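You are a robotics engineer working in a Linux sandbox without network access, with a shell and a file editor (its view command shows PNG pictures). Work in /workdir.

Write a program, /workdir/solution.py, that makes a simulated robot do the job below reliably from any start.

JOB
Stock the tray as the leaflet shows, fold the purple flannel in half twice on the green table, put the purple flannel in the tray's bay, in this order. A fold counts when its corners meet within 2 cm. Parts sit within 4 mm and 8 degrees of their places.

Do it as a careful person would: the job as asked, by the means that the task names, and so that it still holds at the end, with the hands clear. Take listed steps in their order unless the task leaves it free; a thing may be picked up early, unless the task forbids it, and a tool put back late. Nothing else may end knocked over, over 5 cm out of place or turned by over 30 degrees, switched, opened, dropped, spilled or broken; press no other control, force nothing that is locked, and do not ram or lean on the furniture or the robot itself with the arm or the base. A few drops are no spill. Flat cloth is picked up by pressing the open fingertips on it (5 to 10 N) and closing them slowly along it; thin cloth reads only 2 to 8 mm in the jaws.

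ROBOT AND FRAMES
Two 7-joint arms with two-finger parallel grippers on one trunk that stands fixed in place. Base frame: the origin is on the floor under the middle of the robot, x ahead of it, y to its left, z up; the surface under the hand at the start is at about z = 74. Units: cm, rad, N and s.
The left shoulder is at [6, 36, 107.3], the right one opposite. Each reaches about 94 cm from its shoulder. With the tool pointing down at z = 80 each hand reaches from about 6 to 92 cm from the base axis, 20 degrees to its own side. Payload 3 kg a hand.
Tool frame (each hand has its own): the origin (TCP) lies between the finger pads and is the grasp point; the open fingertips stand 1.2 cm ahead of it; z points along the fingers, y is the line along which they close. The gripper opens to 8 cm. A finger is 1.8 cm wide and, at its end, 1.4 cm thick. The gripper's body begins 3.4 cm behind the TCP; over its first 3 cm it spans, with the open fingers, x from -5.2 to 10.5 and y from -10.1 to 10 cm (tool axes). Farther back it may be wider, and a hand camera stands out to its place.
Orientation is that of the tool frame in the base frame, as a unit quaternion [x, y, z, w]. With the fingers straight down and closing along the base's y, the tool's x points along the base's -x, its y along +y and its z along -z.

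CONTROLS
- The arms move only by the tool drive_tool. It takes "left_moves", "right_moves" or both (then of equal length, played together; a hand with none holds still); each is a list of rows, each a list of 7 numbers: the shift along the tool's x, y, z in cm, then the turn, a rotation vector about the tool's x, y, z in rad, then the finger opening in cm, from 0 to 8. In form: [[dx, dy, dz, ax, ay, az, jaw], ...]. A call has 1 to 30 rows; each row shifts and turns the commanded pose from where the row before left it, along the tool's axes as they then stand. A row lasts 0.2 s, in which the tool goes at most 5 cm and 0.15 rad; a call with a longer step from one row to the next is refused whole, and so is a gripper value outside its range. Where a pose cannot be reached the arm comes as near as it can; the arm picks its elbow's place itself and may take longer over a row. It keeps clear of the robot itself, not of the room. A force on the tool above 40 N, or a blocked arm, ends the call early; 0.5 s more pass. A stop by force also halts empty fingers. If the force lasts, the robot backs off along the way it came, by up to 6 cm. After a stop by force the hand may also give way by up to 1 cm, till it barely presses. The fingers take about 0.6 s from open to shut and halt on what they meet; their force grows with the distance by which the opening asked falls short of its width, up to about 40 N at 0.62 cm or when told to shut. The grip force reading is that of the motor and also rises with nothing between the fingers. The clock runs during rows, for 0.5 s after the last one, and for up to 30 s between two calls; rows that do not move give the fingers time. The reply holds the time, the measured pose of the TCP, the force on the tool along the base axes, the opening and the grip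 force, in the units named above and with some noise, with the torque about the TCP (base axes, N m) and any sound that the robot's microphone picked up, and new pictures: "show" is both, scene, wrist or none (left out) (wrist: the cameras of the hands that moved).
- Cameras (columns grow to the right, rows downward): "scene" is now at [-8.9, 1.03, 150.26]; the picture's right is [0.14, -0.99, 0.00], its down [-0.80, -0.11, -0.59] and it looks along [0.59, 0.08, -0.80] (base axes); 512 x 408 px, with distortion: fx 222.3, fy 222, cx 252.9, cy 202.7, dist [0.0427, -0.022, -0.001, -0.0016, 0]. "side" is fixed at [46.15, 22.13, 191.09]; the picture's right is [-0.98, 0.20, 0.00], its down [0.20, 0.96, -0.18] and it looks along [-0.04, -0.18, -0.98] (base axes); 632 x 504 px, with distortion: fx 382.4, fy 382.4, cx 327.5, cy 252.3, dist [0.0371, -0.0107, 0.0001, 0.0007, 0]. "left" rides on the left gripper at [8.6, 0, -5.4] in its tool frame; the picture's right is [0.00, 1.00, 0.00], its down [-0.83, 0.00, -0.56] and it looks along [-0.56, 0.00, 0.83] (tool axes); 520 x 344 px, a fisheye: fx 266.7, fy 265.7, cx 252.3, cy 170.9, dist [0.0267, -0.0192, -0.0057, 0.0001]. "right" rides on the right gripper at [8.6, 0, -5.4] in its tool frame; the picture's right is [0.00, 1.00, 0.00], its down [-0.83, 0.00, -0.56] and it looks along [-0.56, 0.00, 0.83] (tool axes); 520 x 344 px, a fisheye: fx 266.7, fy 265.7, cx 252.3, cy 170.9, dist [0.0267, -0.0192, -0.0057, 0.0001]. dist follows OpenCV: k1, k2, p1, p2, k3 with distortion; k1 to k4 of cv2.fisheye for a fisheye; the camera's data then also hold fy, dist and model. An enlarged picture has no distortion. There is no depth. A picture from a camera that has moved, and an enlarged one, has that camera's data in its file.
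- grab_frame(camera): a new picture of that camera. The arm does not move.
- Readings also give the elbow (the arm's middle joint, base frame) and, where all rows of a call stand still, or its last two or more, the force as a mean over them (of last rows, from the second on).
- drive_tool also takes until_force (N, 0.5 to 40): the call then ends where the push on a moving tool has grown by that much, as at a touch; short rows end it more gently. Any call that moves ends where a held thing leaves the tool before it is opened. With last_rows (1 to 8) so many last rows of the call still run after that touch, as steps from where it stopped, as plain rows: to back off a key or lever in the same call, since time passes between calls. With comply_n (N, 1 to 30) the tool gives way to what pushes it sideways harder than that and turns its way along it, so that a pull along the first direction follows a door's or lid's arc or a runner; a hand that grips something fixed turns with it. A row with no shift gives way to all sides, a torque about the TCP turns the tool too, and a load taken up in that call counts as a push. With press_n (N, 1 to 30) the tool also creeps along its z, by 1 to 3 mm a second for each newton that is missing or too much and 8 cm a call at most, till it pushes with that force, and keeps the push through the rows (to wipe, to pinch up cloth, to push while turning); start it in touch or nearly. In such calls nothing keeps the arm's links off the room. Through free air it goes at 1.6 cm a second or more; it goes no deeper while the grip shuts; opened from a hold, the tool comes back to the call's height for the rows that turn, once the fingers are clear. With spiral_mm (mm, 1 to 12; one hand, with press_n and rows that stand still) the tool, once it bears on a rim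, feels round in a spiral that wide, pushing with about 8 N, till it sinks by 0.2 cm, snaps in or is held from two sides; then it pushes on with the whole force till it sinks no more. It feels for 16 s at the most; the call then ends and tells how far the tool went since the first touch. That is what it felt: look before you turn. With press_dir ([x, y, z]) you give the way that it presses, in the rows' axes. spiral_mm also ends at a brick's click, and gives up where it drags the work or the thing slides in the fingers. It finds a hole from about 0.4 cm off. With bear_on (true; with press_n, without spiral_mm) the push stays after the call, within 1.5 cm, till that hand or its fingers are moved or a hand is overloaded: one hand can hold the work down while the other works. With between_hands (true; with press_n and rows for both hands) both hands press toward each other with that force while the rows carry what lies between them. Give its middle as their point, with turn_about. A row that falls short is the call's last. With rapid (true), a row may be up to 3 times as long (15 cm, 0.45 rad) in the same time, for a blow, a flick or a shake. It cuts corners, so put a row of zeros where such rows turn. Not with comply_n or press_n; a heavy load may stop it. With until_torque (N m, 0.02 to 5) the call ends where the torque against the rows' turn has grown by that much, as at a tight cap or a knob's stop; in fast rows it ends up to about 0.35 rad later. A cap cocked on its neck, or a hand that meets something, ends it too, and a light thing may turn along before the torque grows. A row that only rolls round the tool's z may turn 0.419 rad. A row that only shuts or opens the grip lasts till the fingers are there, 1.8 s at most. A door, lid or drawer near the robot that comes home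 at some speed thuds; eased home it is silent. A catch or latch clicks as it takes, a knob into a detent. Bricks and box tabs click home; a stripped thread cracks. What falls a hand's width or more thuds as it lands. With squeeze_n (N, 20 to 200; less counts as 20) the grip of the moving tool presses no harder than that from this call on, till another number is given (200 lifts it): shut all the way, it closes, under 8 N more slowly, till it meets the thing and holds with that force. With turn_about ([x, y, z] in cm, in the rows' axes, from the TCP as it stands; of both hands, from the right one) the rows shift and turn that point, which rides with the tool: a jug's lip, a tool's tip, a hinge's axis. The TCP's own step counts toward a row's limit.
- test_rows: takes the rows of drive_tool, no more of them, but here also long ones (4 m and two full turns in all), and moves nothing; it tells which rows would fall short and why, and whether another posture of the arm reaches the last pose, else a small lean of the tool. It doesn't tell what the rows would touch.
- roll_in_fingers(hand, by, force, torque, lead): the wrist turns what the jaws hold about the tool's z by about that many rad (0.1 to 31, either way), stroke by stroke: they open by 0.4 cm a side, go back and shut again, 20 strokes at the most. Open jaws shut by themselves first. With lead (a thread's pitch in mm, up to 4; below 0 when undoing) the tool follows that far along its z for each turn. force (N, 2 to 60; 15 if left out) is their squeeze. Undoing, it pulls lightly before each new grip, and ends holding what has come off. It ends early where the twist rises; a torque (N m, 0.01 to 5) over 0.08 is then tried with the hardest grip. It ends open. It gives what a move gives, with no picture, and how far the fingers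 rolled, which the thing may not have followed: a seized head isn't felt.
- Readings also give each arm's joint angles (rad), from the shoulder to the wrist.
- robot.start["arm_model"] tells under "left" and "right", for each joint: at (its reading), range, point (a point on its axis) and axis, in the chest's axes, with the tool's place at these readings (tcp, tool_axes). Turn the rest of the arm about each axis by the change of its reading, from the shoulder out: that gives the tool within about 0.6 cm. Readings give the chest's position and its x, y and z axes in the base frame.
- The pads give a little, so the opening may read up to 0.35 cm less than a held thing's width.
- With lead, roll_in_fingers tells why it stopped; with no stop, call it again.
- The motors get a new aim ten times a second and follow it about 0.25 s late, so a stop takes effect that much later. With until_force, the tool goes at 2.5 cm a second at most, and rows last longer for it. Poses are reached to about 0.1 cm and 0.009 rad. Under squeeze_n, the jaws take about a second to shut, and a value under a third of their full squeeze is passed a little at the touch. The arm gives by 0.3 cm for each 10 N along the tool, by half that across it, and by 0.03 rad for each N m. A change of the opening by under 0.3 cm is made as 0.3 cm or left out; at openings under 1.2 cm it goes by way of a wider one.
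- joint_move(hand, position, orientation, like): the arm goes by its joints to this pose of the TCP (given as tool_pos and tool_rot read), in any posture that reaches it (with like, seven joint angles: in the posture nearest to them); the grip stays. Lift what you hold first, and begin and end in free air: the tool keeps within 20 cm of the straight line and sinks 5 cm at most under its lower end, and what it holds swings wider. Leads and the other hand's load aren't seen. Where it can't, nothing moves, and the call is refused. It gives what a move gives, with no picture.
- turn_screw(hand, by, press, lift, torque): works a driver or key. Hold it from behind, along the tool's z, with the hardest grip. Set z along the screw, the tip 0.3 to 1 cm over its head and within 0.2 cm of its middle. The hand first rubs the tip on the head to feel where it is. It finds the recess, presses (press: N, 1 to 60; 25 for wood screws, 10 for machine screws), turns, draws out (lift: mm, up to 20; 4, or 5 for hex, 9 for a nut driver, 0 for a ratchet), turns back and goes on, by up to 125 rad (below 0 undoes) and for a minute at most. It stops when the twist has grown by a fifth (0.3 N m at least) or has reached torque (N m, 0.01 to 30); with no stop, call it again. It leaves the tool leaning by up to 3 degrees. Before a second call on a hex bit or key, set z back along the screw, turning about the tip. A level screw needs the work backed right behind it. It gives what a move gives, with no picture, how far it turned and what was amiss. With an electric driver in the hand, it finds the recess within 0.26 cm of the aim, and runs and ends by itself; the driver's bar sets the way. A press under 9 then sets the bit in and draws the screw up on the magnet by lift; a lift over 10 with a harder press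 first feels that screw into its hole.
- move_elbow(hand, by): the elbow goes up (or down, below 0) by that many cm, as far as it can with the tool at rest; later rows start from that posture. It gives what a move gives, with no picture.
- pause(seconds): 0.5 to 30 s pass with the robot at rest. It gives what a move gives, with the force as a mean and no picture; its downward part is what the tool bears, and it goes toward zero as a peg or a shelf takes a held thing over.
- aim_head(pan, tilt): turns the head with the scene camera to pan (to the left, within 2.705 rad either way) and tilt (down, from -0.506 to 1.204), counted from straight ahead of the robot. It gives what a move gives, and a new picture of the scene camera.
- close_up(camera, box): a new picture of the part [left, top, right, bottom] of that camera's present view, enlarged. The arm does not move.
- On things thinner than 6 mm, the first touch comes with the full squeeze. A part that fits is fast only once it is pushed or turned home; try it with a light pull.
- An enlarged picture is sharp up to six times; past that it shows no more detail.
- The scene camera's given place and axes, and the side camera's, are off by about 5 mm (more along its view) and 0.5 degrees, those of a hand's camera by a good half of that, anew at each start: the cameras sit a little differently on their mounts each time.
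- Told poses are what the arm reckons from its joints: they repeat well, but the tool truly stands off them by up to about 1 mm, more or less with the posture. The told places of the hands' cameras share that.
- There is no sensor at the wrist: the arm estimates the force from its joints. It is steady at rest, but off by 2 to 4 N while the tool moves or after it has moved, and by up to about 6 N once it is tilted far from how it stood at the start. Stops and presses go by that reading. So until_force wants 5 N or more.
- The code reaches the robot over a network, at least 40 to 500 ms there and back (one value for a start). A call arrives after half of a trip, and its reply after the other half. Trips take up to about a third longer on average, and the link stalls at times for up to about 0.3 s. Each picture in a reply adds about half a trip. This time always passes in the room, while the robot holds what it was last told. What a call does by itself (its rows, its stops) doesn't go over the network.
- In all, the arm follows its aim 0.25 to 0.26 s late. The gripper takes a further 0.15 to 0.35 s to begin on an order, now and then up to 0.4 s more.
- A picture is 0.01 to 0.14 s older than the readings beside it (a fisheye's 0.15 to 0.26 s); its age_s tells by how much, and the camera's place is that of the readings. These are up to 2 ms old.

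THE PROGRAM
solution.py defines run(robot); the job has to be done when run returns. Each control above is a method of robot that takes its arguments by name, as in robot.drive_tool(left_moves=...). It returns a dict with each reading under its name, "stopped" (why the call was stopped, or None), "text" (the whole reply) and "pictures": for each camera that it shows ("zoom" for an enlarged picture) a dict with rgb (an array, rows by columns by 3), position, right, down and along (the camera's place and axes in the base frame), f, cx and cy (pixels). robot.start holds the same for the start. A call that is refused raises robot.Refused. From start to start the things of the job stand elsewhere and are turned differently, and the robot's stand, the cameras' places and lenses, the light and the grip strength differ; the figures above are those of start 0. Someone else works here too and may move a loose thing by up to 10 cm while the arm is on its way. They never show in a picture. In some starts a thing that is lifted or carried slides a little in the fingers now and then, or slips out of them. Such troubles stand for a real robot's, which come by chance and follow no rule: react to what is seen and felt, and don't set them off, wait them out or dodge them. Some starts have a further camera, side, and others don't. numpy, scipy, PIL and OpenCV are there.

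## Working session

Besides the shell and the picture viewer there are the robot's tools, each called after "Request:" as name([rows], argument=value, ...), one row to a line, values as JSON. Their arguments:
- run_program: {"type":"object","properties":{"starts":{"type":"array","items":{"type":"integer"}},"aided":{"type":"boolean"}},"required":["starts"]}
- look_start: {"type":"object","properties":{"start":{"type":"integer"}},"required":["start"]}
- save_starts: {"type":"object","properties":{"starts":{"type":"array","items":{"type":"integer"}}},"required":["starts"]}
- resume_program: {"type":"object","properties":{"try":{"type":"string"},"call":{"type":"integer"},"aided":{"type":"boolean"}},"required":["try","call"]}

Start 0 reads:
t: 0.0
left_tool_pos: [57.28, 16.69, 99.59]
left_tool_rot: [0.0, 1.0, 0.0, 0.0]
left_ft_force: [0.0, 0.0, 0.0]
left_ft_torque: [0.0, 0.0, 0.0]
left_finger_gap: 8.0
left_grip_force: 0.0
left_joint angles: [0.218, 0.087, 0.145, 2.166, -0.017, 0.888, 0.372]
left_elbow: [16.41, 32.47, 138.1]
right_tool_pos: [56.2, -32.05, 108.74]
right_tool_rot: [0.0, 1.0, 0.0, 0.0]
right_ft_force: [0.0, 0.0, 0.0]
right_ft_torque: [0.0, 0.0, 0.0]
right_finger_gap: 8.0
right_grip_force: 0.0
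right_joint angles: [0.016, -0.143, 0.061, 2.19, 0.01, 1.094, 0.072]
right_elbow: [9.59, -35.38, 139.79]
chest position: [-0.0, 0.01, 107.31]
chest axes: [[1.0, 0.0, 0.0], [0.0, 1.0, 0.0], [0.0, 0.0, 1.0]]
head pan, tilt: [0.136, 0.934]
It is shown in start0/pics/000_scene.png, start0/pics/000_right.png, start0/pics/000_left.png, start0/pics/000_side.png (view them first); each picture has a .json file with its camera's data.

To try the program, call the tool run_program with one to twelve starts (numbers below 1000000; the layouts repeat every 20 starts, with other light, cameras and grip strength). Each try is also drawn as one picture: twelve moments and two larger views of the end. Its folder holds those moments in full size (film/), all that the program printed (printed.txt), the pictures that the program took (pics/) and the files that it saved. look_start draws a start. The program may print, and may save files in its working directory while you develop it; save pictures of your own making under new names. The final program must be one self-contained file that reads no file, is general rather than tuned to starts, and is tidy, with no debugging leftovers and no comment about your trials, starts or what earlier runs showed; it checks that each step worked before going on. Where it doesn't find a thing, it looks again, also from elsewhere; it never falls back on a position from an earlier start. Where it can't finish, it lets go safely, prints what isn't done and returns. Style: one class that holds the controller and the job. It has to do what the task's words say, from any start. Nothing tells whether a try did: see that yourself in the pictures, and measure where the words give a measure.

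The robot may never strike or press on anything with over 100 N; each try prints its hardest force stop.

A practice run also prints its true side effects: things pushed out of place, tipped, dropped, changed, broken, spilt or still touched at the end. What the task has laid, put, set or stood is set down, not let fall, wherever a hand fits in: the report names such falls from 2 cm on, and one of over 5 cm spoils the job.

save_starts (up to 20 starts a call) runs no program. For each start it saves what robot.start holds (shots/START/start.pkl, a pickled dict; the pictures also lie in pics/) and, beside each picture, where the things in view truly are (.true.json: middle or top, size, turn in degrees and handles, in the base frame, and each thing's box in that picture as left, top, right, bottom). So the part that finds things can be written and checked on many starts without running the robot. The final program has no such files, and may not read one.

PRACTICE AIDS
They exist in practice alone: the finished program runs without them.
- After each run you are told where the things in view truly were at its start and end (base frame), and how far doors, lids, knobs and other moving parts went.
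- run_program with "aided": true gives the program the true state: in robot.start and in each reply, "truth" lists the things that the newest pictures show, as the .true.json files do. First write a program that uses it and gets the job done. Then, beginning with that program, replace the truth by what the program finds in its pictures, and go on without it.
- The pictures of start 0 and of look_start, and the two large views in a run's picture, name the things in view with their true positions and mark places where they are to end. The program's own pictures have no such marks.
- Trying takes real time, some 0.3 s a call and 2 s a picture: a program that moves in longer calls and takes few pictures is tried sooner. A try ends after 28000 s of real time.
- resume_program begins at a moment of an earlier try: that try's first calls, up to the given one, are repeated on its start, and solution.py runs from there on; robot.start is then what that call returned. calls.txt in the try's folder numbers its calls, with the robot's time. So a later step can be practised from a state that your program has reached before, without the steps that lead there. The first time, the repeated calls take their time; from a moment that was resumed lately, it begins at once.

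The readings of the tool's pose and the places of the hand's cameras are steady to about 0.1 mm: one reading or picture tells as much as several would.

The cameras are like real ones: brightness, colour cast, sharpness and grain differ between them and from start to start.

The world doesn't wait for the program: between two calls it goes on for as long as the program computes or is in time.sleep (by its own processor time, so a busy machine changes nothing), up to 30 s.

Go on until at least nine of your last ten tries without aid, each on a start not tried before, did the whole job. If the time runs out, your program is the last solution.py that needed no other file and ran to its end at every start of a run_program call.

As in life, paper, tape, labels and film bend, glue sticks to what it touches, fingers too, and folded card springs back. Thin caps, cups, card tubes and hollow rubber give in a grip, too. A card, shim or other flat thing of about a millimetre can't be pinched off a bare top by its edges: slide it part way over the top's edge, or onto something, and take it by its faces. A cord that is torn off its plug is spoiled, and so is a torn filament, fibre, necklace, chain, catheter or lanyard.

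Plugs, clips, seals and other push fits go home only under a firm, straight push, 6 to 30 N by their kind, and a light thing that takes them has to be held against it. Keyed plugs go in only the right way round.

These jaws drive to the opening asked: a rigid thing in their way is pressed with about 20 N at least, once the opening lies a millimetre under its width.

```bash
cd /workdir; ls -laR . | head -50; cat start0/pics/*.json; nproc; free -g; python3 -c "import cv2, scipy, numpy; print(cv2.__version__, scipy.__version__, numpy.__version__)"
```

```text
.:
total 16
drwxr-xr-x  4 agent agent 4096 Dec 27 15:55 .
drwxr-xr-x 22 root  root  4096 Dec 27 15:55 ..
drwxr-xr-x  2 agent agent 4096 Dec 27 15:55 pics
drwxr-xr-x  3 agent agent 4096 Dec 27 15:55 start0

./pics:
total 8
drwxr-xr-x 2 agent agent 4096 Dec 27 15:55 .
drwxr-xr-x 4 agent agent 4096 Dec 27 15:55 ..

./start0:
total 12
drwxr-xr-x 3 agent agent 4096 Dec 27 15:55 .
drwxr-xr-x 4 agent agent 4096 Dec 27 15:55 ..
drwxr-xr-x 2 agent agent 4096 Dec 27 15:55 pics

./start0/pics:
total 1292
drwxr-xr-x 2 agent agent   4096 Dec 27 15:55 .
drwxr-xr-x 3 agent agent   4096 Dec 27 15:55 ..
-rw-r--r-- 1 agent agent    270 Jan  1  1970 000_left.json
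-rw-r--r-- 1 agent agent 280214 Jan  1  1970 000_left.png
-rw-r--r-- 1 agent agent    267 Jan  1  1970 000_right.json
-rw-r--r-- 1 agent agent 233728 Jan  1  1970 000_right.png
-rw-r--r-- 1 agent agent    271 Jan  1  1970 000_scene.json
-rw-r--r-- 1 agent agent 340830 Jan  1  1970 000_scene.png
-rw-r--r-- 1 agent agent    272 Jan  1  1970 000_side.json
-rw-r--r-- 1 agent agent 431754 Jan  1  1970 000_side.png
{"position": [48.66, 16.75, 105.02], "right": [0.0005, 1.0, 0.0008], "down": [0.8265, -0.0009, 0.5629], "along": [0.5629, 0.0003, -0.8265], "f": 266.7, "cx": 252.3, "cy": 170.9, "fy": 265.7, "dist": [0.0267, -0.0192, -0.0057, 0.0001], "model": "fisheye", "age_s": 0.242}{"position": [47.53, -32.05, 114.14], "right": [-0.0, 1.0, 0.0001], "down": [0.827, -0.0001, 0.5622], "along": [0.5622, 0.0002, -0.827], "f": 266.7, "cx": 252.3, "cy": 170.9, "fy": 265.7, "dist": [0.0267, -0.0192, -0.0057, 0.0001], "model": "fisheye", "age_s": 0.221}{"position": [-8.9, 1.03, 150.26], "right": [0.1352, -0.9908, 0.0], "down": [-0.7969, -0.1087, -0.5943], "along": [0.5888, 0.0804, -0.8043], "f": 222.3, "cx": 252.9, "cy": 202.7, "fy": 222.0, "dist": [0.0427, -0.022, -0.001, -0.0016, 0], "model": "radial", "age_s": 0.02}{"position": [46.15, 22.13, 191.09], "right": [-0.979, 0.2038, 0.0], "down": [0.2004, 0.963, -0.1803], "along": [-0.0367, -0.1765, -0.9836], "f": 382.4, "cx": 327.5, "cy": 252.3, "fy": 382.4, "dist": [0.0371, -0.0107, 0.0001, 0.0007, 0], "model": "radial", "age_s": 0.093}2
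               total        used        free      shared  buff/cache   available
Mem:               3           0           3           0           0           3
Swap:              0           0           0
4.12.0 1.16.1 2.3.5
```

View /workdir/start0/pics/000_scene.png

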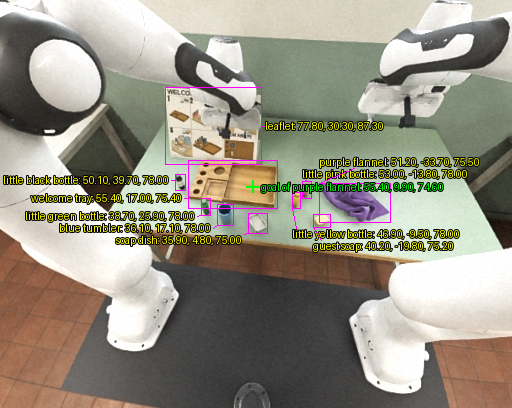

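View /workdir/start0/pics/000_side.png

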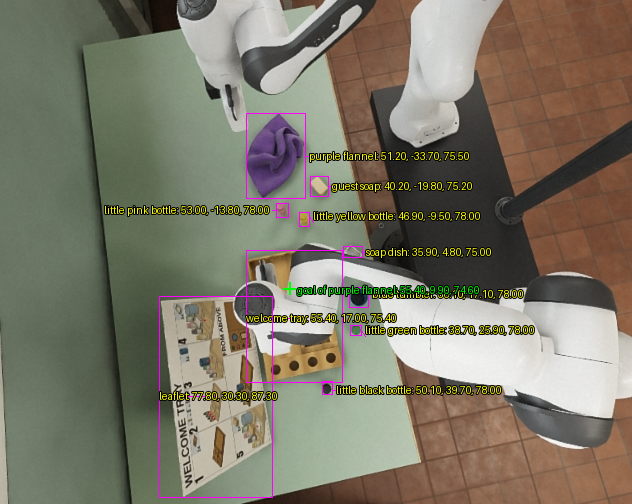

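View /workdir/start0/pics/000_left.png

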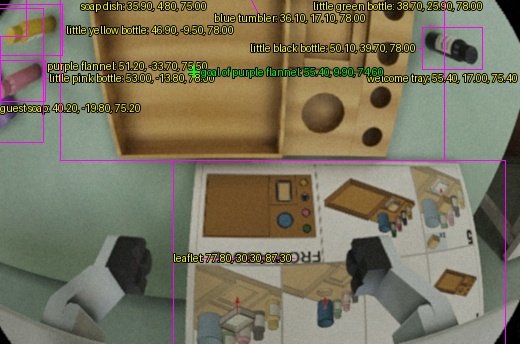

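View /workdir/start0/pics/000_right.png

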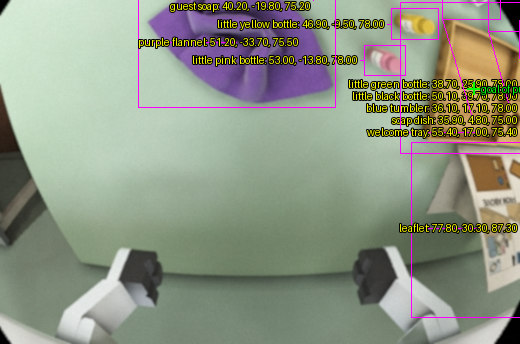

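Request:
save_starts(starts=[0,1,2,3,4,5,6,7,8,9,10,11,12,13,14,15,16,17,18,19])

```text
shots/0: start.pkl, pics/000_scene.true.json, pics/000_right.true.json, pics/000_left.true.json, pics/000_side.true.json
shots/1: start.pkl, pics/000_scene.true.json, pics/000_right.true.json, pics/000_left.true.json, pics/000_side.true.json
shots/2: start.pkl, pics/000_scene.true.json, pics/000_right.true.json, pics/000_left.true.json, pics/000_side.true.json
shots/3: start.pkl, pics/000_scene.true.json, pics/000_right.true.json, pics/000_left.true.json, pics/000_side.true.json
shots/4: start.pkl, pics/000_scene.true.json, pics/000_right.true.json, pics/000_left.true.json, pics/000_side.true.json
shots/5: start.pkl, pics/000_scene.true.json, pics/000_right.true.json, pics/000_left.true.json, pics/000_side.true.json
shots/6: start.pkl, pics/000_scene.true.json, pics/000_right.true.json, pics/000_left.true.json, pics/000_side.true.json
shots/7: start.pkl, pics/000_scene.true.json, pics/000_right.true.json, pics/000_left.true.json, pics/000_side.true.json
shots/8: start.pkl, pics/000_scene.true.json, pics/000_right.true.json, pics/000_left.true.json, pics/000_side.true.json
shots/9: start.pkl, pics/000_scene.true.json, pics/000_right.true.json, pics/000_left.true.json, pics/000_side.true.json
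shots/10: start.pkl, pics/000_scene.true.json, pics/000_right.true.json, pics/000_left.true.json, pics/000_side.true.json
shots/11: start.pkl, pics/000_scene.true.json, pics/000_right.true.json, pics/000_left.true.json, pics/000_side.true.json
shots/12: start.pkl, pics/000_scene.true.json, pics/000_right.true.json, pics/000_left.true.json, pics/000_side.true.json
shots/13: start.pkl, pics/000_scene.true.json, pics/000_right.true.json, pics/000_left.true.json, pics/000_side.true.json
shots/14: start.pkl, pics/000_scene.true.json, pics/000_right.true.json, pics/000_left.true.json, pics/000_side.true.json
shots/15: start.pkl, pics/000_scene.true.json, pics/000_right.true.json, pics/000_left.true.json, pics/000_side.true.json
shots/16: start.pkl, pics/000_scene.true.json, pics/000_right.true.json, pics/000_left.true.json, pics/000_side.true.json
shots/17: start.pkl, pics/000_scene.true.json, pics/000_right.true.json, pics/000_left.true.json, pics/000_side.true.json
shots/18: start.pkl, pics/000_scene.true.json, pics/000_right.true.json, pics/000_left.true.json, pics/000_side.true.json
shots/19: start.pkl, pics/000_scene.true.json, pics/000_right.true.json, pics/000_left.true.json, pics/000_side.true.json
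```

```bash
cd /workdir; ls shots/0 shots/0/pics shots/1/pics; cat shots/0/pics/000_scene.true.json; python3 -c "
import pickle
s=pickle.load(open('shots/0/start.pkl','rb'))
for k,v in s.items():
    if k=='pictures':
        for c,p in v.items(): print(c,{a:(b if a!='rgb' else b.shape) for a,b in p.items()})
    else: print(k,repr(v))
"
```

```text
shots/0:
pics
start.pkl

shots/0/pics:
000_left.json
000_left.png
000_left.true.json
000_right.json
000_right.png
000_right.true.json
000_scene.json
000_scene.png
000_scene.true.json
000_side.json
000_side.png
000_side.true.json

shots/1/pics:
000_left.json
000_left.png
000_left.true.json
000_right.json
000_right.png
000_right.true.json
000_scene.json
000_scene.png
000_scene.true.json
000_side.json
000_side.png
000_side.true.json
{"time_s": 0.0, "things": [{"name": "little green bottle", "centre": [38.7, 25.9, 78.0], "size": [2.7, 2.7, 8.0], "yaw": 131.0, "tilt": 0, "foot_top_z": [74.0, 82.0], "box": [201, 198, 210, 215]}, {"name": "little pink bottle", "centre": [53.0, -13.8, 78.0], "size": [2.7, 2.7, 8.0], "yaw": 29.0, "tilt": 0, "foot_top_z": [74.0, 82.0], "box": [302, 181, 311, 198]}, {"name": "little black bottle", "centre": [50.1, 39.7, 78.0], "size": [2.7, 2.7, 8.0], "yaw": -39.0, "tilt": 0, "foot_top_z": [74.0, 82.0], "box": [175, 174, 185, 190]}, {"name": "little yellow bottle", "centre": [46.9, -9.5, 78.0], "size": [2.7, 2.7, 8.0], "yaw": 63.0, "tilt": 0, "foot_top_z": [74.0, 82.0], "box": [292, 192, 300, 208]}, {"name": "blue tumbler", "centre": [36.1, 17.1, 78.0], "size": [5.4, 5.3, 8.0], "yaw": -81.0, "tilt": 0, "foot_top_z": [74.0, 82.0], "box": [217, 204, 233, 225]}, {"name": "soap dish", "centre": [35.9, 4.8, 75.0], "size": [5.0, 7.4, 2.0], "yaw": 129.0, "tilt": 0, "foot_top_z": [74.0, 76.0], "box": [248, 213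, 267, 233]}, {"name": "guest soap", "centre": [40.2, -19.8, 75.2], "size": [3.6, 5.6, 2.4], "yaw": 29.0, "tilt": 0, "foot_top_z": [74.0, 76.4], "box": [313, 214, 330, 227]}, {"name": "purple flannel", "centre": [51.2, -33.7, 75.5], "corners": [[61.1, -33.9, 74.5], [58.4, -20.0, 74.6], [42.1, -35.5, 74.3], [48.0, -47.5, 74.4]], "top_z": 79.1, "own_corners": [[45.9, -31.4, 74.3], [48.0, -47.5, 74.4], [53.7, -43.0, 75.0], [59.5, -22.6, 74.3]], "lies_open": 0.39, "box": [319, 183, 390, 222]}, {"name": "green table", "top": [68.4, -10.0, 74.0], "size": [148.0, 78.0], "yaw": -90.0}, {"name": "tray's bay", "top": [55.4, 9.9, 74.6], "size": [20.0, 20.4], "yaw": -90.0}, {"name": "welcome tray", "centre": [55.4, 17.0, 75.4], "size": [36.0, 22.0, 2.8], "yaw": -90.0, "tilt": 0, "foot_top_z": [74.0, 76.8], "box": [188, 160, 277, 208]}, {"name": "leaflet", "centre": [77.8, 30.3, 87.3], "size": [42.0, 19.3, 26.5], "yaw": -90.0, "tilt": 0, "foot_top_z": [74.0, 100.5], "box": [165, 87, 261, 164]}]}stopped None
text 't: 0.0\nleft_tool_pos: [57.28, 16.69, 99.59]\nleft_tool_rot: [0.0, 1.0, 0.0, 0.0]\nleft_ft_force: [0.0, 0.0, 0.0]\nleft_ft_torque: [0.0, 0.0, 0.0]\nleft_finger_gap: 8.0\nleft_grip_force: 0.0\nleft_joint angles: [0.218, 0.087, 0.145, 2.166, -0.017, 0.888, 0.372]\nleft_elbow: [16.41, 32.47, 138.1]\nright_tool_pos: [56.2, -32.05, 108.74]\nright_tool_rot: [0.0, 1.0, 0.0, 0.0]\nright_ft_force: [0.0, 0.0, 0.0]\nright_ft_torque: [0.0, 0.0, 0.0]\nright_finger_gap: 8.0\nright_grip_force: 0.0\nright_joint angles: [0.016, -0.143, 0.061, 2.19, 0.01, 1.094, 0.072]\nright_elbow: [9.59, -35.38, 139.79]\nchest position: [-0.0, 0.01, 107.31]\nchest axes: [[1.0, 0.0, 0.0], [0.0, 1.0, 0.0], [0.0, 0.0, 1.0]]\nhead pan, tilt: [0.136, 0.934]'
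t 0.0
left_tool_pos [57.28, 16.69, 99.59]
left_tool_rot [0.0, 1.0, 0.0, 0.0]
left_ft_force [0.0, 0.0, 0.0]
left_ft_torque [0.0, 0.0, 0.0]
left_finger_gap 8.0
left_grip_force 0.0
left_joint angles [0.218, 0.087, 0.145, 2.166, -0.017, 0.888, 0.372]
left_elbow [16.41, 32.47, 138.1]
right_tool_pos [56.2, -32.05, 108.74]
right_tool_rot [0.0, 1.0, 0.0, 0.0]
right_ft_force [0.0, 0.0, 0.0]
right_ft_torque [0.0, 0.0, 0.0]
right_finger_gap 8.0
right_grip_force 0.0
right_joint angles [0.016, -0.143, 0.061, 2.19, 0.01, 1.094, 0.072]
right_elbow [9.59, -35.38, 139.79]
chest position [-0.0, 0.01, 107.31]
chest axes [[1.0, 0.0, 0.0], [0.0, 1.0, 0.0], [0.0, 0.0, 1.0]]
head pan, tilt [0.136, 0.934]
scene {'position': array([ -8.9 ,   1.03, 150.26]), 'right': array([ 0.1352, -0.9908,  0.    ]), 'down': array([-0.7969, -0.1087, -0.5943]), 'along': array([ 0.5888,  0.0804, -0.8043]), 'f': 222.3, 'cx': 252.9, 'cy': 202.7, 'fy': 222.0, 'dist': array([ 0.0427, -0.022 , -0.001 , -0.0016,  0.    ]), 'model': 'radial', 'age_s': 0.02, 'rgb': (408, 512, 3)}
right {'position': array([ 47.53, -32.05, 114.14]), 'right': array([-0.e+00,  1.e+00,  1.e-04]), 'down': array([ 8.270e-01, -1.000e-04,  5.622e-01]), 'along': array([ 5.622e-01,  2.000e-04, -8.270e-01]), 'f': 266.7, 'cx': 252.3, 'cy': 170.9, 'fy': 265.7, 'dist': array([ 0.0267, -0.0192, -0.0057,  0.0001]), 'model': 'fisheye', 'age_s': 0.221, 'rgb': (344, 520, 3)}
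left {'position': array([ 48.66,  16.75, 105.02]), 'right': array([5.e-04, 1.e+00, 8.e-04]), 'down': array([ 0.8265, -0.0009,  0.5629]), 'along': array([ 5.629e-01,  3.000e-04, -8.265e-01]), 'f': 266.7, 'cx': 252.3, 'cy': 170.9, 'fy': 265.7, 'dist': array([ 0.0267, -0.0192, -0.0057,  0.0001]), 'model': 'fisheye', 'age_s': 0.242, 'rgb': (344, 520, 3)}
side {'position': array([ 46.15,  22.13, 191.09]), 'right': array([-0.979 ,  0.2038,  0.    ]), 'down': array([ 0.2004,  0.963 , -0.1803]), 'along': array([-0.0367, -0.1765, -0.9836]), 'f': 382.4, 'cx': 327.5, 'cy': 252.3, 'fy': 382.4, 'dist': array([ 0.0371, -0.0107,  0.0001,  0.0007,  0.    ]), 'model': 'radial', 'age_s': 0.093, 'rgb': (504, 632, 3)}
arm_model {'left': {'at': [0.21747, 0.08762, 0.14434, 2.16595, -0.0171, 0.88872, 0.37141], 'range': [[-2.86234, 2.86234], [-1.72788, 1.72788], [-2.86234, 2.86234], [0.10472, 3.03687], [-2.86234, 2.86234], [-0.57596, 3.12414], [-3.64774, 2.07694]], 'point': [[6.0, 36.0, 0.0], [6.0, 36.0, 0.0], [8.7, 35.4, 31.48], [16.38, 32.49, 30.76], [49.06, 19.9, 12.97], [49.06, 19.9, 12.97], [57.26, 16.7, 2.27]], 'axis': [[0.0, 0.0, -1.0], [0.2158, 0.9764, 0.0], [-0.0854, 0.0189, -0.9962], [0.3535, 0.9353, -0.0126], [-0.7235, 0.2819, 0.6302], [0.3636, 0.9316, 0.0006], [-0.0006, -0.0005, 1.0]], 'slides': [False, False, False, False, False, False, False], 'tcp': [57.27, 16.71, -7.73], 'tool_axes': [[-1.0, 0.0006, -0.0006], [0.0006, 1.0, 0.0005], [0.0006, 0.0005, -1.0]]}, 'right': {'at': [0.01501, -0.14294, 0.06126, 2.19074, 0.00995, 1.0938, 0.07086], 'range': [[-2.86234, 2.86234], [-1.72788, 1.72788], [-2.86234, 2.86234], [0.10472, 3.03687], [-2.86234, 2.86234], [-0.57596, 3.12414], [-3.64774, 2.07694]], 'point': [[6.0, -36.0, 0.0], [6.0, -36.0, 0.0], [1.5, -36.07, 31.28], [9.64, -35.44, 32.45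], [47.44, -32.67, 22.14], [47.44, -32.67, 22.14], [56.21, -32.04, 11.44]], 'axis': [[0.0, 0.0, 1.0], [-0.0151, 0.9999, 0.0], [-0.1424, -0.0021, 0.9898], [-0.0756, 0.9971, -0.0087], [0.886, 0.0631, -0.4593], [-0.071, 0.9975, 0.0002], [-0.0002, 0.0001, -1.0]], 'slides': [False, False, False, False, False, False, False], 'tcp': [56.21, -32.04, 1.44], 'tool_axes': [[-1.0, -0.0001, 0.0002], [-0.0001, 1.0, 0.0001], [-0.0002, 0.0001, -1.0]]}}
```

```bash
cd /workdir; cat > summ.py <<'E'
import json,pickle,glob
for i in range(20):
    s=pickle.load(open(f'shots/{i}/start.pkl','rb'))
    th={}
    for f in glob.glob(f'shots/{i}/pics/*.true.json'):
        for t in json.load(open(f))['things']: th[t['name']]=t
    print('==',i,list(s['pictures']),s['left_tool_pos'],s['right_tool_pos'],s['head pan, tilt'],s['chest position'], s['pictures']['scene']['position'])
    for n,t in th.items():
        print('   ',n,t.get('centre',t.get('top')),t.get('size'),t.get('yaw'),t.get('lies_open',''),t.get('top_z',''))
E
python3 summ.py
```

```text
== 0 ['scene', 'right', 'left', 'side'] [57.28, 16.69, 99.59] [56.2, -32.05, 108.74] [0.136, 0.934] [-0.0, 0.01, 107.31] [ -8.9    1.03 150.26]
    little green bottle [38.7, 25.9, 78.0] [2.7, 2.7, 8.0] 131.0  
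    little pink bottle [53.0, -13.8, 78.0] [2.7, 2.7, 8.0] 29.0  
    little black bottle [50.1, 39.7, 78.0] [2.7, 2.7, 8.0] -39.0  
    little yellow bottle [46.9, -9.5, 78.0] [2.7, 2.7, 8.0] 63.0  
    blue tumbler [36.1, 17.1, 78.0] [5.4, 5.3, 8.0] -81.0  
    soap dish [35.9, 4.8, 75.0] [5.0, 7.4, 2.0] 129.0  
    guest soap [40.2, -19.8, 75.2] [3.6, 5.6, 2.4] 29.0  
    purple flannel [51.2, -33.7, 75.5] None None 0.39 79.1
    green table [68.4, -10.0, 74.0] [148.0, 78.0] -90.0  
    tray's bay [55.4, 9.9, 74.6] [20.0, 20.4] -90.0  
    welcome tray [55.4, 17.0, 75.4] [36.0, 22.0, 2.8] -90.0  
    leaflet [77.8, 30.3, 87.3] [42.0, 19.3, 26.5] -90.0  
== 1 ['scene', 'right', 'left', 'side'] [52.82, 29.54, 102.92] [64.87, -19.68, 104.71] [0.152, 0.794] [-0.0, 0.01, 107.29] [ -8.15   1.27 151.38]
    little green bottle [46.1, 49.2, 78.0] [2.7, 2.7, 8.0] -56.0  
    little pink bottle [51.2, 25.7, 78.0] [2.7, 2.7, 8.0] 8.0  
    little black bottle [49.3, 41.3, 78.0] [2.7, 2.7, 8.0] 30.0  
    little yellow bottle [53.4, 50.7, 78.0] [2.7, 2.7, 8.0] 14.0  
    blue tumbler [64.8, 0.9, 78.0] [5.4, 5.3, 8.0] -139.0  
    soap dish [50.6, 15.1, 75.0] [5.0, 7.4, 2.0] -174.0  
    guest soap [58.8, -10.0, 75.2] [3.6, 5.6, 2.4] 40.0  
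    purple flannel [73.5, -24.1, 75.7] None None 0.38 79.7
    green table [83.4, 0.0, 74.0] [148.0, 78.0] -90.0  
    tray's bay [70.4, 19.9, 74.6] [20.0, 20.4] -90.0  
    welcome tray [70.4, 27.0, 75.4] [36.0, 22.0, 2.8] -90.0  
== 2 ['scene', 'right', 'left', 'side'] [50.28, 33.04, 100.69] [48.11, -6.42, 99.8] [0.024, 0.908] [-0.01, -0.01, 107.32] [ -8.67   0.19 150.47]
    little green bottle [58.2, 55.4, 78.0] [2.7, 2.7, 8.0] -56.0  
    little pink bottle [39.1, 16.6, 78.0] [2.7, 2.7, 8.0] -89.0  
    little black bottle [43.3, 51.1, 78.0] [2.7, 2.7, 8.0] 84.0  
    little yellow bottle [43.6, 24.1, 78.0] [2.7, 2.7, 8.0] 106.0  
    blue tumbler [39.4, 37.2, 78.0] [5.4, 5.3, 8.0] -2.0  
    soap dish [40.3, 6.8, 75.0] [5.0, 7.4, 2.0] 65.0  
    guest soap [47.7, -7.1, 75.2] [3.6, 5.6, 2.4] -67.0  
    purple flannel [63.6, -27.2, 75.5] None None 0.39 79.1
    green table [73.4, 0.0, 74.0] [148.0, 78.0] -90.0  
    tray's bay [60.4, 19.8, 74.6] [20.0, 20.4] -90.0  
    welcome tray [60.4, 27.0, 75.4] [36.0, 22.0, 2.8] -90.0  
    leaflet [88.6, 35.3, 87.3] [42.0, 19.3, 26.5] -90.0  
== 3 ['scene', 'right', 'left', 'side'] [58.87, 36.56, 100.0] [52.18, -13.01, 104.73] [-0.098, 0.927] [0.0, 0.01, 107.3] [ -8.82  -0.74 150.31]
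    little green bottle [50.6, 54.3, 78.0] [2.7, 2.7, 8.0] 170.0  
    little pink bottle [38.9, 34.5, 78.0] [2.7, 2.7, 8.0] 73.0  
    little black bottle [32.6, 32.2, 78.0] [2.7, 2.7, 8.0] -124.0  
    little yellow bottle [34.8, 43.4, 78.0] [2.7, 2.7, 8.0] -115.0  
    blue tumbler [38.2, 22.4, 78.0] [5.4, 5.3, 8.0] -110.0  
    soap dish [37.1, 14.3, 75.0] [5.0, 7.4, 2.0] -78.0  
    guest soap [46.4, 0.0, 75.2] [3.6, 5.6, 2.4] 138.0  
    purple flannel [56.1, -26.9, 76.0] None None 0.34 80.1
    green table [68.4, 5.0, 74.0] [148.0, 78.0] -90.0  
    tray's bay [55.4, 24.8, 74.6] [20.0, 20.4] -90.0  
    welcome tray [55.4, 32.0, 75.4] [36.0, 22.0, 2.8] -90.0  
    leaflet [87.0, 37.6, 87.3] [42.0, 19.3, 26.5] -86.0  
== 4 ['scene', 'right', 'left', 'side'] [65.67, 22.72, 105.98] [51.5, -20.11, 100.17] [-0.072, 0.777] [0.02, -0.01, 107.29] [ -7.99  -0.61 151.53]
    little green bottle [39.4, 11.0, 78.0] [2.7, 2.7, 8.0] 143.0  
    little pink bottle [38.3, 37.4, 78.0] [2.7, 2.7, 8.0] -60.0  
    little black bottle [40.8, 17.6, 78.0] [2.7, 2.7, 8.0] 5.0  
    little yellow bottle [38.1, 50.6, 78.0] [2.7, 2.7, 8.0] -32.0  
    blue tumbler [49.1, -3.2, 78.0] [5.4, 5.3, 8.0] 36.0  
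    soap dish [35.1, 25.9, 75.0] [5.0, 7.4, 2.0] 10.0  
    guest soap [41.1, 1.7, 75.2] [3.6, 5.6, 2.4] -179.0  
    purple flannel [51.1, -22.9, 75.6] None None 0.38 79.1
    green table [68.4, 5.0, 74.0] [148.0, 78.0] -90.0  
    tray's bay [55.4, 24.8, 74.6] [20.0, 20.4] -90.0  
    leaflet [88.8, 22.7, 87.3] [42.0, 19.3, 26.5] -73.0  
    welcome tray [55.4, 32.0, 75.4] [36.0, 22.0, 2.8] -90.0  
== 5 ['scene', 'right', 'left', 'side'] [62.43, 25.69, 102.06] [60.53, -17.3, 98.47] [0.18, 0.946] [-0.0, -0.01, 107.3] [ -9.01   1.34 150.18]
    little green bottle [40.3, 41.5, 78.0] [2.7, 2.7, 8.0] 28.0  
    little pink bottle [32.2, 32.5, 78.0] [2.7, 2.7, 8.0] -89.0  
    little black bottle [35.1, 41.7, 78.0] [2.7, 2.7, 8.0] -120.0  
    little yellow bottle [30.7, 25.0, 78.0] [2.7, 2.7, 8.0] 122.0  
    blue tumbler [36.3, 16.6, 78.0] [5.4, 5.3, 8.0] -85.0  
    soap dish [38.8, 29.1, 75.0] [5.0, 7.4, 2.0] -165.0  
    guest soap [36.8, 3.5, 75.2] [3.6, 5.6, 2.4] 164.0  
    purple flannel [47.6, -34.4, 75.7] None None 0.39 79.7
    green table [68.4, -5.0, 74.0] [148.0, 78.0] -90.0  
    tray's bay [55.4, 14.8, 74.6] [20.0, 20.4] -90.0  
    welcome tray [55.4, 22.0, 75.4] [36.0, 22.0, 2.8] -90.0  
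    leaflet [87.7, 11.8, 87.3] [42.0, 19.3, 26.5] -106.0  
== 6 ['scene', 'right', 'left', 'side'] [44.32, 34.77, 106.05] [54.96, -10.83, 101.5] [-0.038, 0.901] [-0.02, -0.01, 107.29] [ -8.64  -0.29 150.52]
    little green bottle [43.8, 15.6, 78.0] [2.7, 2.7, 8.0] 133.0  
    little pink bottle [43.4, 50.2, 78.0] [2.7, 2.7, 8.0] -17.0  
    little black bottle [45.4, 57.9, 78.0] [2.7, 2.7, 8.0] 121.0  
    little yellow bottle [42.5, 38.5, 78.0] [2.7, 2.7, 8.0] -16.0  
    blue tumbler [39.0, 27.2, 78.0] [5.4, 5.3, 8.0] -111.0  
    soap dish [52.8, 7.6, 75.0] [5.0, 7.4, 2.0] -112.0  
    guest soap [41.6, 1.8, 75.2] [3.6, 5.6, 2.4] -121.0  
    purple flannel [54.8, -29.4, 75.6] None None 0.39 79.4
    green table [73.4, 5.0, 74.0] [148.0, 78.0] -90.0  
    tray's bay [60.4, 24.8, 74.6] [20.0, 20.4] -90.0  
    welcome tray [60.4, 32.0, 75.4] [36.0, 22.0, 2.8] -90.0  
== 7 ['scene', 'right', 'left', 'side'] [61.7, 24.46, 108.04] [62.88, -19.69, 106.18] [0.007, 0.881] [-0.01, -0.01, 107.29] [-8.5200e+00  5.0000e-02  1.5068e+02]
    little green bottle [35.5, 39.3, 78.0] [2.7, 2.7, 8.0] 28.0  
    little pink bottle [41.4, 25.4, 78.0] [2.7, 2.7, 8.0] 18.0  
    little black bottle [40.9, 16.5, 78.0] [2.7, 2.7, 8.0] -74.0  
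    little yellow bottle [42.7, 30.8, 78.0] [2.7, 2.7, 8.0] 151.0  
    blue tumbler [40.9, 8.7, 78.0] [5.4, 5.3, 8.0] -91.0  
    soap dish [44.1, 39.2, 75.0] [5.0, 7.4, 2.0] 12.0  
    guest soap [51.8, -0.3, 75.2] [3.6, 5.6, 2.4] -179.0  
    purple flannel [57.9, -29.1, 75.8] None None 0.37 79.7
    green table [73.4, 0.0, 74.0] [148.0, 78.0] -90.0  
    tray's bay [60.4, 19.8, 74.6] [20.0, 20.4] -90.0  
    welcome tray [60.4, 27.0, 75.4] [36.0, 22.0, 2.8] -90.0  
    leaflet [96.8, 25.1, 87.3] [42.0, 19.3, 26.5] -103.0  
== 8 ['scene', 'right', 'left', 'side'] [64.03, 18.55, 103.03] [51.1, -23.38, 107.72] [0.129, 0.908] [-0.01, -0.02, 107.31] [ -8.73   1.   150.47]
    little green bottle [46.2, 22.8, 78.0] [2.7, 2.7, 8.0] -93.0  
    little pink bottle [41.4, 25.8, 78.0] [2.7, 2.7, 8.0] -86.0  
    little black bottle [46.0, 35.7, 78.0] [2.7, 2.7, 8.0] 0.0  
    little yellow bottle [43.6, 0.6, 78.0] [2.7, 2.7, 8.0] -10.0  
    blue tumbler [41.8, 10.5, 78.0] [5.4, 5.3, 8.0] -17.0  
    soap dish [45.1, -9.2, 75.0] [5.0, 7.4, 2.0] -90.0  
    guest soap [50.9, -24.7, 75.2] [3.6, 5.6, 2.4] -153.0  
    purple flannel [53.4, -37.8, 75.6] None None 0.37 79.3
    green table [73.4, -10.0, 74.0] [148.0, 78.0] -90.0  
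    tray's bay [60.4, 9.8, 74.6] [20.0, 20.4] -90.0  
    welcome tray [60.4, 17.0, 75.4] [36.0, 22.0, 2.8] -90.0  
    leaflet [91.5, 24.9, 87.3] [42.0, 19.3, 26.5] -85.0  
== 9 ['scene', 'right', 'left', 'side'] [49.41, 26.67, 103.34] [50.29, -14.82, 108.28] [0.173, 0.857] [0.01, -0.0, 107.31] [ -8.51   1.38 150.87]
    little green bottle [55.3, 47.7, 78.0] [2.7, 2.7, 8.0] 178.0  
    little pink bottle [49.8, 19.7, 78.0] [2.7, 2.7, 8.0] -100.0  
    little black bottle [45.7, 12.5, 78.0] [2.7, 2.7, 8.0] -35.0  
    little yellow bottle [42.7, 39.5, 78.0] [2.7, 2.7, 8.0] -11.0  
    blue tumbler [45.2, 30.8, 78.0] [5.4, 5.3, 8.0] 169.0  
    soap dish [46.4, 1.0, 75.0] [5.0, 7.4, 2.0] 106.0  
    guest soap [48.4, -9.3, 75.2] [3.6, 5.6, 2.4] 105.0  
    purple flannel [62.0, -33.9, 75.8] None None 0.38 79.9
    green table [78.4, -5.0, 74.0] [148.0, 78.0] -90.0  
    tray's bay [65.4, 14.9, 74.6] [20.0, 20.4] -90.0  
    welcome tray [65.4, 22.0, 75.4] [36.0, 22.0, 2.8] -90.0  
== 10 ['scene', 'right', 'left', 'side'] [46.98, 22.53, 101.97] [55.3, -14.17, 98.26] [0.009, 0.874] [-0.02, 0.0, 107.3] [-8.4800e+00  6.0000e-02  1.5073e+02]
    little green bottle [49.0, 60.7, 78.0] [2.7, 2.7, 8.0] 80.0  
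    little pink bottle [46.5, 55.5, 78.0] [2.7, 2.7, 8.0] 176.0  
    little black bottle [42.5, 32.6, 78.0] [2.7, 2.7, 8.0] -27.0  
    little yellow bottle [45.8, 42.8, 78.0] [2.7, 2.7, 8.0] 30.0  
    blue tumbler [41.7, 23.0, 78.0] [5.4, 5.3, 8.0] 93.0  
    soap dish [40.0, 11.6, 75.0] [5.0, 7.4, 2.0] -92.0  
    guest soap [52.8, -13.4, 75.2] [3.6, 5.6, 2.4] 47.0  
    purple flannel [62.4, -35.1, 75.8] None None 0.39 79.7
    green table [73.4, 0.0, 74.0] [148.0, 78.0] -90.0  
    tray's bay [60.4, 19.8, 74.6] [20.0, 20.4] -90.0  
    welcome tray [60.4, 27.0, 75.4] [36.0, 22.0, 2.8] -90.0  
== 11 ['scene', 'right', 'left', 'side'] [57.43, 23.13, 108.32] [58.12, -25.79, 108.02] [0.061, 0.86] [0.0, -0.02, 107.31] [ -8.42   0.5  150.83]
    little green bottle [44.9, 22.7, 78.0] [2.7, 2.7, 8.0] 7.0  
    little pink bottle [49.2, 13.4, 78.0] [2.7, 2.7, 8.0] -25.0  
    little black bottle [60.4, 38.5, 78.0] [2.7, 2.7, 8.0] 171.0  
    little yellow bottle [46.2, 42.9, 78.0] [2.7, 2.7, 8.0] -2.0  
    blue tumbler [48.2, 2.9, 78.0] [5.4, 5.3, 8.0] -83.0  
    soap dish [50.8, -16.4, 75.0] [5.0, 7.4, 2.0] -113.0  
    guest soap [62.7, -13.5, 75.2] [3.6, 5.6, 2.4] -11.0  
    purple flannel [62.2, -43.1, 75.7] None None 0.38 79.8
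    green table [78.4, -10.0, 74.0] [148.0, 78.0] -90.0  
    tray's bay [65.4, 9.8, 74.6] [20.0, 20.4] -90.0  
    welcome tray [65.4, 17.0, 75.4] [36.0, 22.0, 2.8] -90.0  
== 12 ['scene', 'right', 'left', 'side'] [47.77, 19.36, 101.46] [45.72, -23.63, 102.7] [0.138, 0.908] [0.01, 0.02, 107.3] [ -8.74   1.06 150.47]
    little green bottle [41.5, 38.8, 78.0] [2.7, 2.7, 8.0] 155.0  
    little pink bottle [41.8, 9.8, 78.0] [2.7, 2.7, 8.0] -150.0  
    little black bottle [40.8, 0.4, 78.0] [2.7, 2.7, 8.0] 94.0  
    little yellow bottle [52.8, 40.6, 78.0] [2.7, 2.7, 8.0] 172.0  
    blue tumbler [43.2, 20.5, 78.0] [5.4, 5.3, 8.0] -122.0  
    soap dish [39.8, -13.9, 75.0] [5.0, 7.4, 2.0] -149.0  
    guest soap [49.6, -14.4, 75.2] [3.6, 5.6, 2.4] 79.0  
    purple flannel [65.1, -36.4, 75.7] None None 0.37 79.7
    green table [73.4, -10.0, 74.0] [148.0, 78.0] -90.0  
    tray's bay [60.4, 9.9, 74.6] [20.0, 20.4] -90.0  
    welcome tray [60.4, 17.0, 75.4] [36.0, 22.0, 2.8] -90.0  
    leaflet [87.5, 9.4, 87.3] [42.0, 19.3, 26.5] -88.0  
== 13 ['scene', 'right', 'left', 'side'] [60.4, 30.41, 104.82] [52.33, -27.42, 103.08] [-0.054, 0.934] [0.01, 0.0, 107.3] [ -8.83  -0.42 150.27]
    little green bottle [34.5, 20.2, 78.0] [2.7, 2.7, 8.0] 48.0  
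    little pink bottle [28.9, 37.5, 78.0] [2.7, 2.7, 8.0] 54.0  
    little black bottle [33.5, 28.9, 78.0] [2.7, 2.7, 8.0] 93.0  
    little yellow bottle [25.6, 12.7, 78.0] [2.7, 2.7, 8.0] -107.0  
    blue tumbler [32.2, 12.6, 78.0] [5.4, 5.3, 8.0] -75.0  
    soap dish [31.2, -0.2, 75.0] [5.0, 7.4, 2.0] 92.0  
    guest soap [40.6, -8.3, 75.2] [3.6, 5.6, 2.4] 162.0  
    purple flannel [49.8, -33.7, 75.6] None None 0.4 79.4
    green table [63.4, -5.0, 74.0] [148.0, 78.0] -90.0  
    tray's bay [50.4, 14.9, 74.6] [20.0, 20.4] -90.0  
    leaflet [83.4, 26.3, 87.3] [42.0, 19.3, 26.5] -95.0  
    welcome tray [50.4, 22.0, 75.4] [36.0, 22.0, 2.8] -90.0  
== 14 ['scene', 'right', 'left', 'side'] [63.34, 23.75, 102.71] [60.08, -24.45, 105.19] [0.117, 0.881] [0.01, -0.0, 107.3] [ -8.58   0.92 150.67]
    little green bottle [43.3, 39.1, 78.0] [2.7, 2.7, 8.0] -157.0  
    little pink bottle [56.3, -18.3, 78.0] [2.7, 2.7, 8.0] 91.0  
    little black bottle [44.4, 33.2, 78.0] [2.7, 2.7, 8.0] -180.0  
    little yellow bottle [38.3, 26.5, 78.0] [2.7, 2.7, 8.0] -133.0  
    blue tumbler [41.5, 18.6, 78.0] [5.4, 5.3, 8.0] -94.0  
    soap dish [42.3, 6.9, 75.0] [5.0, 7.4, 2.0] -64.0  
    guest soap [47.2, -19.7, 75.2] [3.6, 5.6, 2.4] -180.0  
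    purple flannel [57.8, -38.4, 75.7] None None 0.37 79.3
    green table [73.4, -10.0, 74.0] [148.0, 78.0] -90.0  
    tray's bay [60.4, 9.8, 74.6] [20.0, 20.4] -90.0  
    welcome tray [60.4, 17.0, 75.4] [36.0, 22.0, 2.8] -90.0  
    leaflet [91.5, 10.2, 87.3] [42.0, 19.3, 26.5] -97.0  
== 15 ['scene', 'right', 'left', 'side'] [40.71, 5.15, 107.15] [48.74, -29.78, 99.45] [0.037, 0.92] [-0.0, 0.02, 107.28] [ -8.75   0.29 150.37]
    little green bottle [43.4, 38.5, 78.0] [2.7, 2.7, 8.0] -68.0  
    little pink bottle [36.0, 20.3, 78.0] [2.7, 2.7, 8.0] 125.0  
    little black bottle [35.2, -7.0, 78.0] [2.7, 2.7, 8.0] 99.0  
    little yellow bottle [36.7, 42.7, 78.0] [2.7, 2.7, 8.0] -166.0  
    blue tumbler [38.0, 7.5, 78.0] [5.4, 5.3, 8.0] -135.0  
    soap dish [37.8, -34.0, 75.0] [5.0, 7.4, 2.0] -170.0  
    guest soap [54.3, -12.7, 75.2] [3.6, 5.6, 2.4] -31.0  
    purple flannel [50.8, -41.7, 75.7] None None 0.37 79.8
    green table [68.4, -15.0, 74.0] [148.0, 78.0] -90.0  
    tray's bay [55.4, 4.8, 74.6] [20.0, 20.4] -90.0  
    welcome tray [55.4, 12.0, 75.4] [36.0, 22.0, 2.8] -90.0  
== 16 ['scene', 'right', 'left', 'side'] [47.67, 34.57, 108.33] [50.6, -9.73, 102.47] [-0.007, 0.89] [0.0, 0.02, 107.31] [-8.570e+00 -6.000e-02  1.506e+02]
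    little green bottle [30.0, 39.3, 78.0] [2.7, 2.7, 8.0] -135.0  
    little pink bottle [31.2, -9.8, 78.0] [2.7, 2.7, 8.0] 179.0  
    little black bottle [41.2, 50.3, 78.0] [2.7, 2.7, 8.0] -158.0  
    little yellow bottle [35.3, 28.2, 78.0] [2.7, 2.7, 8.0] 110.0  
    blue tumbler [27.1, 27.5, 78.0] [5.4, 5.3, 8.0] -51.0  
    soap dish [41.8, 2.5, 75.0] [5.0, 7.4, 2.0] 158.0  
    guest soap [31.5, 1.5, 75.2] [3.6, 5.6, 2.4] 69.0  
    purple flannel [49.6, -22.9, 75.6] None None 0.36 79.1
    green table [63.4, 0.0, 74.0] [148.0, 78.0] -90.0  
    tray's bay [50.4, 19.9, 74.6] [20.0, 20.4] -90.0  
    welcome tray [50.4, 27.0, 75.4] [36.0, 22.0, 2.8] -90.0  
    leaflet [79.8, 37.5, 87.3] [42.0, 19.3, 26.5] -104.0  
== 17 ['scene', 'right', 'left', 'side'] [50.11, 15.37, 100.94] [50.71, -22.79, 107.56] [0.166, 0.895] [-0.02, -0.0, 107.29] [ -8.7    1.29 150.57]
    little green bottle [51.0, 51.1, 78.0] [2.7, 2.7, 8.0] 87.0  
    little pink bottle [61.5, -8.4, 78.0] [2.7, 2.7, 8.0] -116.0  
    little black bottle [44.9, 22.3, 78.0] [2.7, 2.7, 8.0] 69.0  
    little yellow bottle [42.5, 50.9, 78.0] [2.7, 2.7, 8.0] 15.0  
    blue tumbler [48.5, -20.8, 78.0] [5.4, 5.3, 8.0] 77.0  
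    soap dish [42.4, 10.2, 75.0] [5.0, 7.4, 2.0] -164.0  
    guest soap [38.8, 0.3, 75.2] [3.6, 5.6, 2.4] 16.0  
    purple flannel [52.8, -32.1, 75.7] None None 0.38 79.9
    green table [73.4, -5.0, 74.0] [148.0, 78.0] -90.0  
    tray's bay [60.4, 14.8, 74.6] [20.0, 20.4] -90.0  
    welcome tray [60.4, 22.0, 75.4] [36.0, 22.0, 2.8] -90.0  
== 18 ['scene', 'right', 'left', 'side'] [46.53, 33.18, 104.79] [65.47, -18.42, 99.76] [0.007, 0.927] [0.02, -0.0, 107.3] [-8.7800e+00  6.0000e-02  1.5032e+02]
    little green bottle [40.8, 52.5, 78.0] [2.7, 2.7, 8.0] 133.0  
    little pink bottle [50.4, 0.5, 78.0] [2.7, 2.7, 8.0] -60.0  
    little black bottle [35.7, 40.7, 78.0] [2.7, 2.7, 8.0] -48.0  
    little yellow bottle [32.1, 34.9, 78.0] [2.7, 2.7, 8.0] -175.0  
    blue tumbler [38.8, 26.2, 78.0] [5.4, 5.3, 8.0] -99.0  
    soap dish [33.9, 11.9, 75.0] [5.0, 7.4, 2.0] -89.0  
    guest soap [37.1, -10.5, 75.2] [3.6, 5.6, 2.4] 75.0  
    purple flannel [54.7, -32.0, 75.5] None None 0.39 79.1
    green table [68.4, 0.0, 74.0] [148.0, 78.0] -90.0  
    tray's bay [55.4, 19.8, 74.6] [20.0, 20.4] -90.0  
    welcome tray [55.4, 27.0, 75.4] [36.0, 22.0, 2.8] -90.0  
    leaflet [80.7, 25.6, 87.3] [42.0, 19.3, 26.5] -95.0  
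== 19 ['scene', 'right', 'left', 'side'] [57.0, 29.95, 103.86] [49.42, -22.48, 98.13] [0.148, 0.887] [0.01, 0.01, 107.31] [ -8.63   1.16 150.63]
    little green bottle [46.3, 31.5, 78.0] [2.7, 2.7, 8.0] 82.0  
    little pink bottle [56.0, 45.9, 78.0] [2.7, 2.7, 8.0] 150.0  
    little black bottle [43.0, 45.0, 78.0] [2.7, 2.7, 8.0] 141.0  
    little yellow bottle [40.8, 22.1, 78.0] [2.7, 2.7, 8.0] 45.0  
    blue tumbler [40.8, 13.8, 78.0] [5.4, 5.3, 8.0] 114.0  
    soap dish [46.3, -11.8, 75.0] [5.0, 7.4, 2.0] 123.0  
    guest soap [57.0, -3.7, 75.2] [3.6, 5.6, 2.4] -114.0  
    purple flannel [58.2, -38.4, 75.6] None None 0.38 79.3
    green table [73.4, -5.0, 74.0] [148.0, 78.0] -90.0  
    tray's bay [60.4, 14.8, 74.6] [20.0, 20.4] -90.0  
    welcome tray [60.4, 22.0, 75.4] [36.0, 22.0, 2.8] -90.0  
```

```bash
cd /workdir; mkdir -p v; cat > mont.py <<'E'
import pickle,cv2,numpy as np
for cam in ['scene','side']:
  for g in range(0,20,4):
    ims=[]
    for i in range(g,g+4):
        s=pickle.load(open(f'shots/{i}/start.pkl','rb'))
        if cam in s['pictures']:
            im=s['pictures'][cam]['rgb'][:,:,::-1].copy()
        else: im=np.zeros((504,632,3),np.uint8)
        print(i,cam,im.shape)
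        im=cv2.resize(im,(760,606),interpolation=cv2.INTER_CUBIC)
        cv2.putText(im,str(i),(10,30),0,1,(0,0,255),2)
        ims.append(im)
    cv2.imwrite(f'v/{cam}_{g}.png',np.vstack([np.hstack(ims[:2]),np.hstack(ims[2:])]))
E
python3 mont.py | tr '\n' ' '
```

```text
0 scene (408, 512, 3) 1 scene (408, 512, 3) 2 scene (408, 512, 3) 3 scene (408, 512, 3) 4 scene (408, 512, 3) 5 scene (408, 512, 3) 6 scene (408, 512, 3) 7 scene (408, 512, 3) 8 scene (408, 512, 3) 9 scene (408, 512, 3) 10 scene (408, 512, 3) 11 scene (408, 512, 3) 12 scene (408, 512, 3) 13 scene (408, 512, 3) 14 scene (408, 512, 3) 15 scene (408, 512, 3) 16 scene (408, 512, 3) 17 scene (408, 512, 3) 18 scene (408, 512, 3) 19 scene (408, 512, 3) 0 side (504, 632, 3) 1 side (504, 632, 3) 2 side (504, 632, 3) 3 side (504, 632, 3) 4 side (504, 632, 3) 5 side (504, 632, 3) 6 side (504, 632, 3) 7 side (504, 632, 3) 8 side (504, 632, 3) 9 side (504, 632, 3) 10 side (504, 632, 3) 11 side (504, 632, 3) 12 side (504, 632, 3) 13 side (504, 632, 3) 14 side (504, 632, 3) 15 side (504, 632, 3) 16 side (504, 632, 3) 17 side (504, 632, 3) 18 side (504, 632, 3) 19 side (504, 632, 3) 
```

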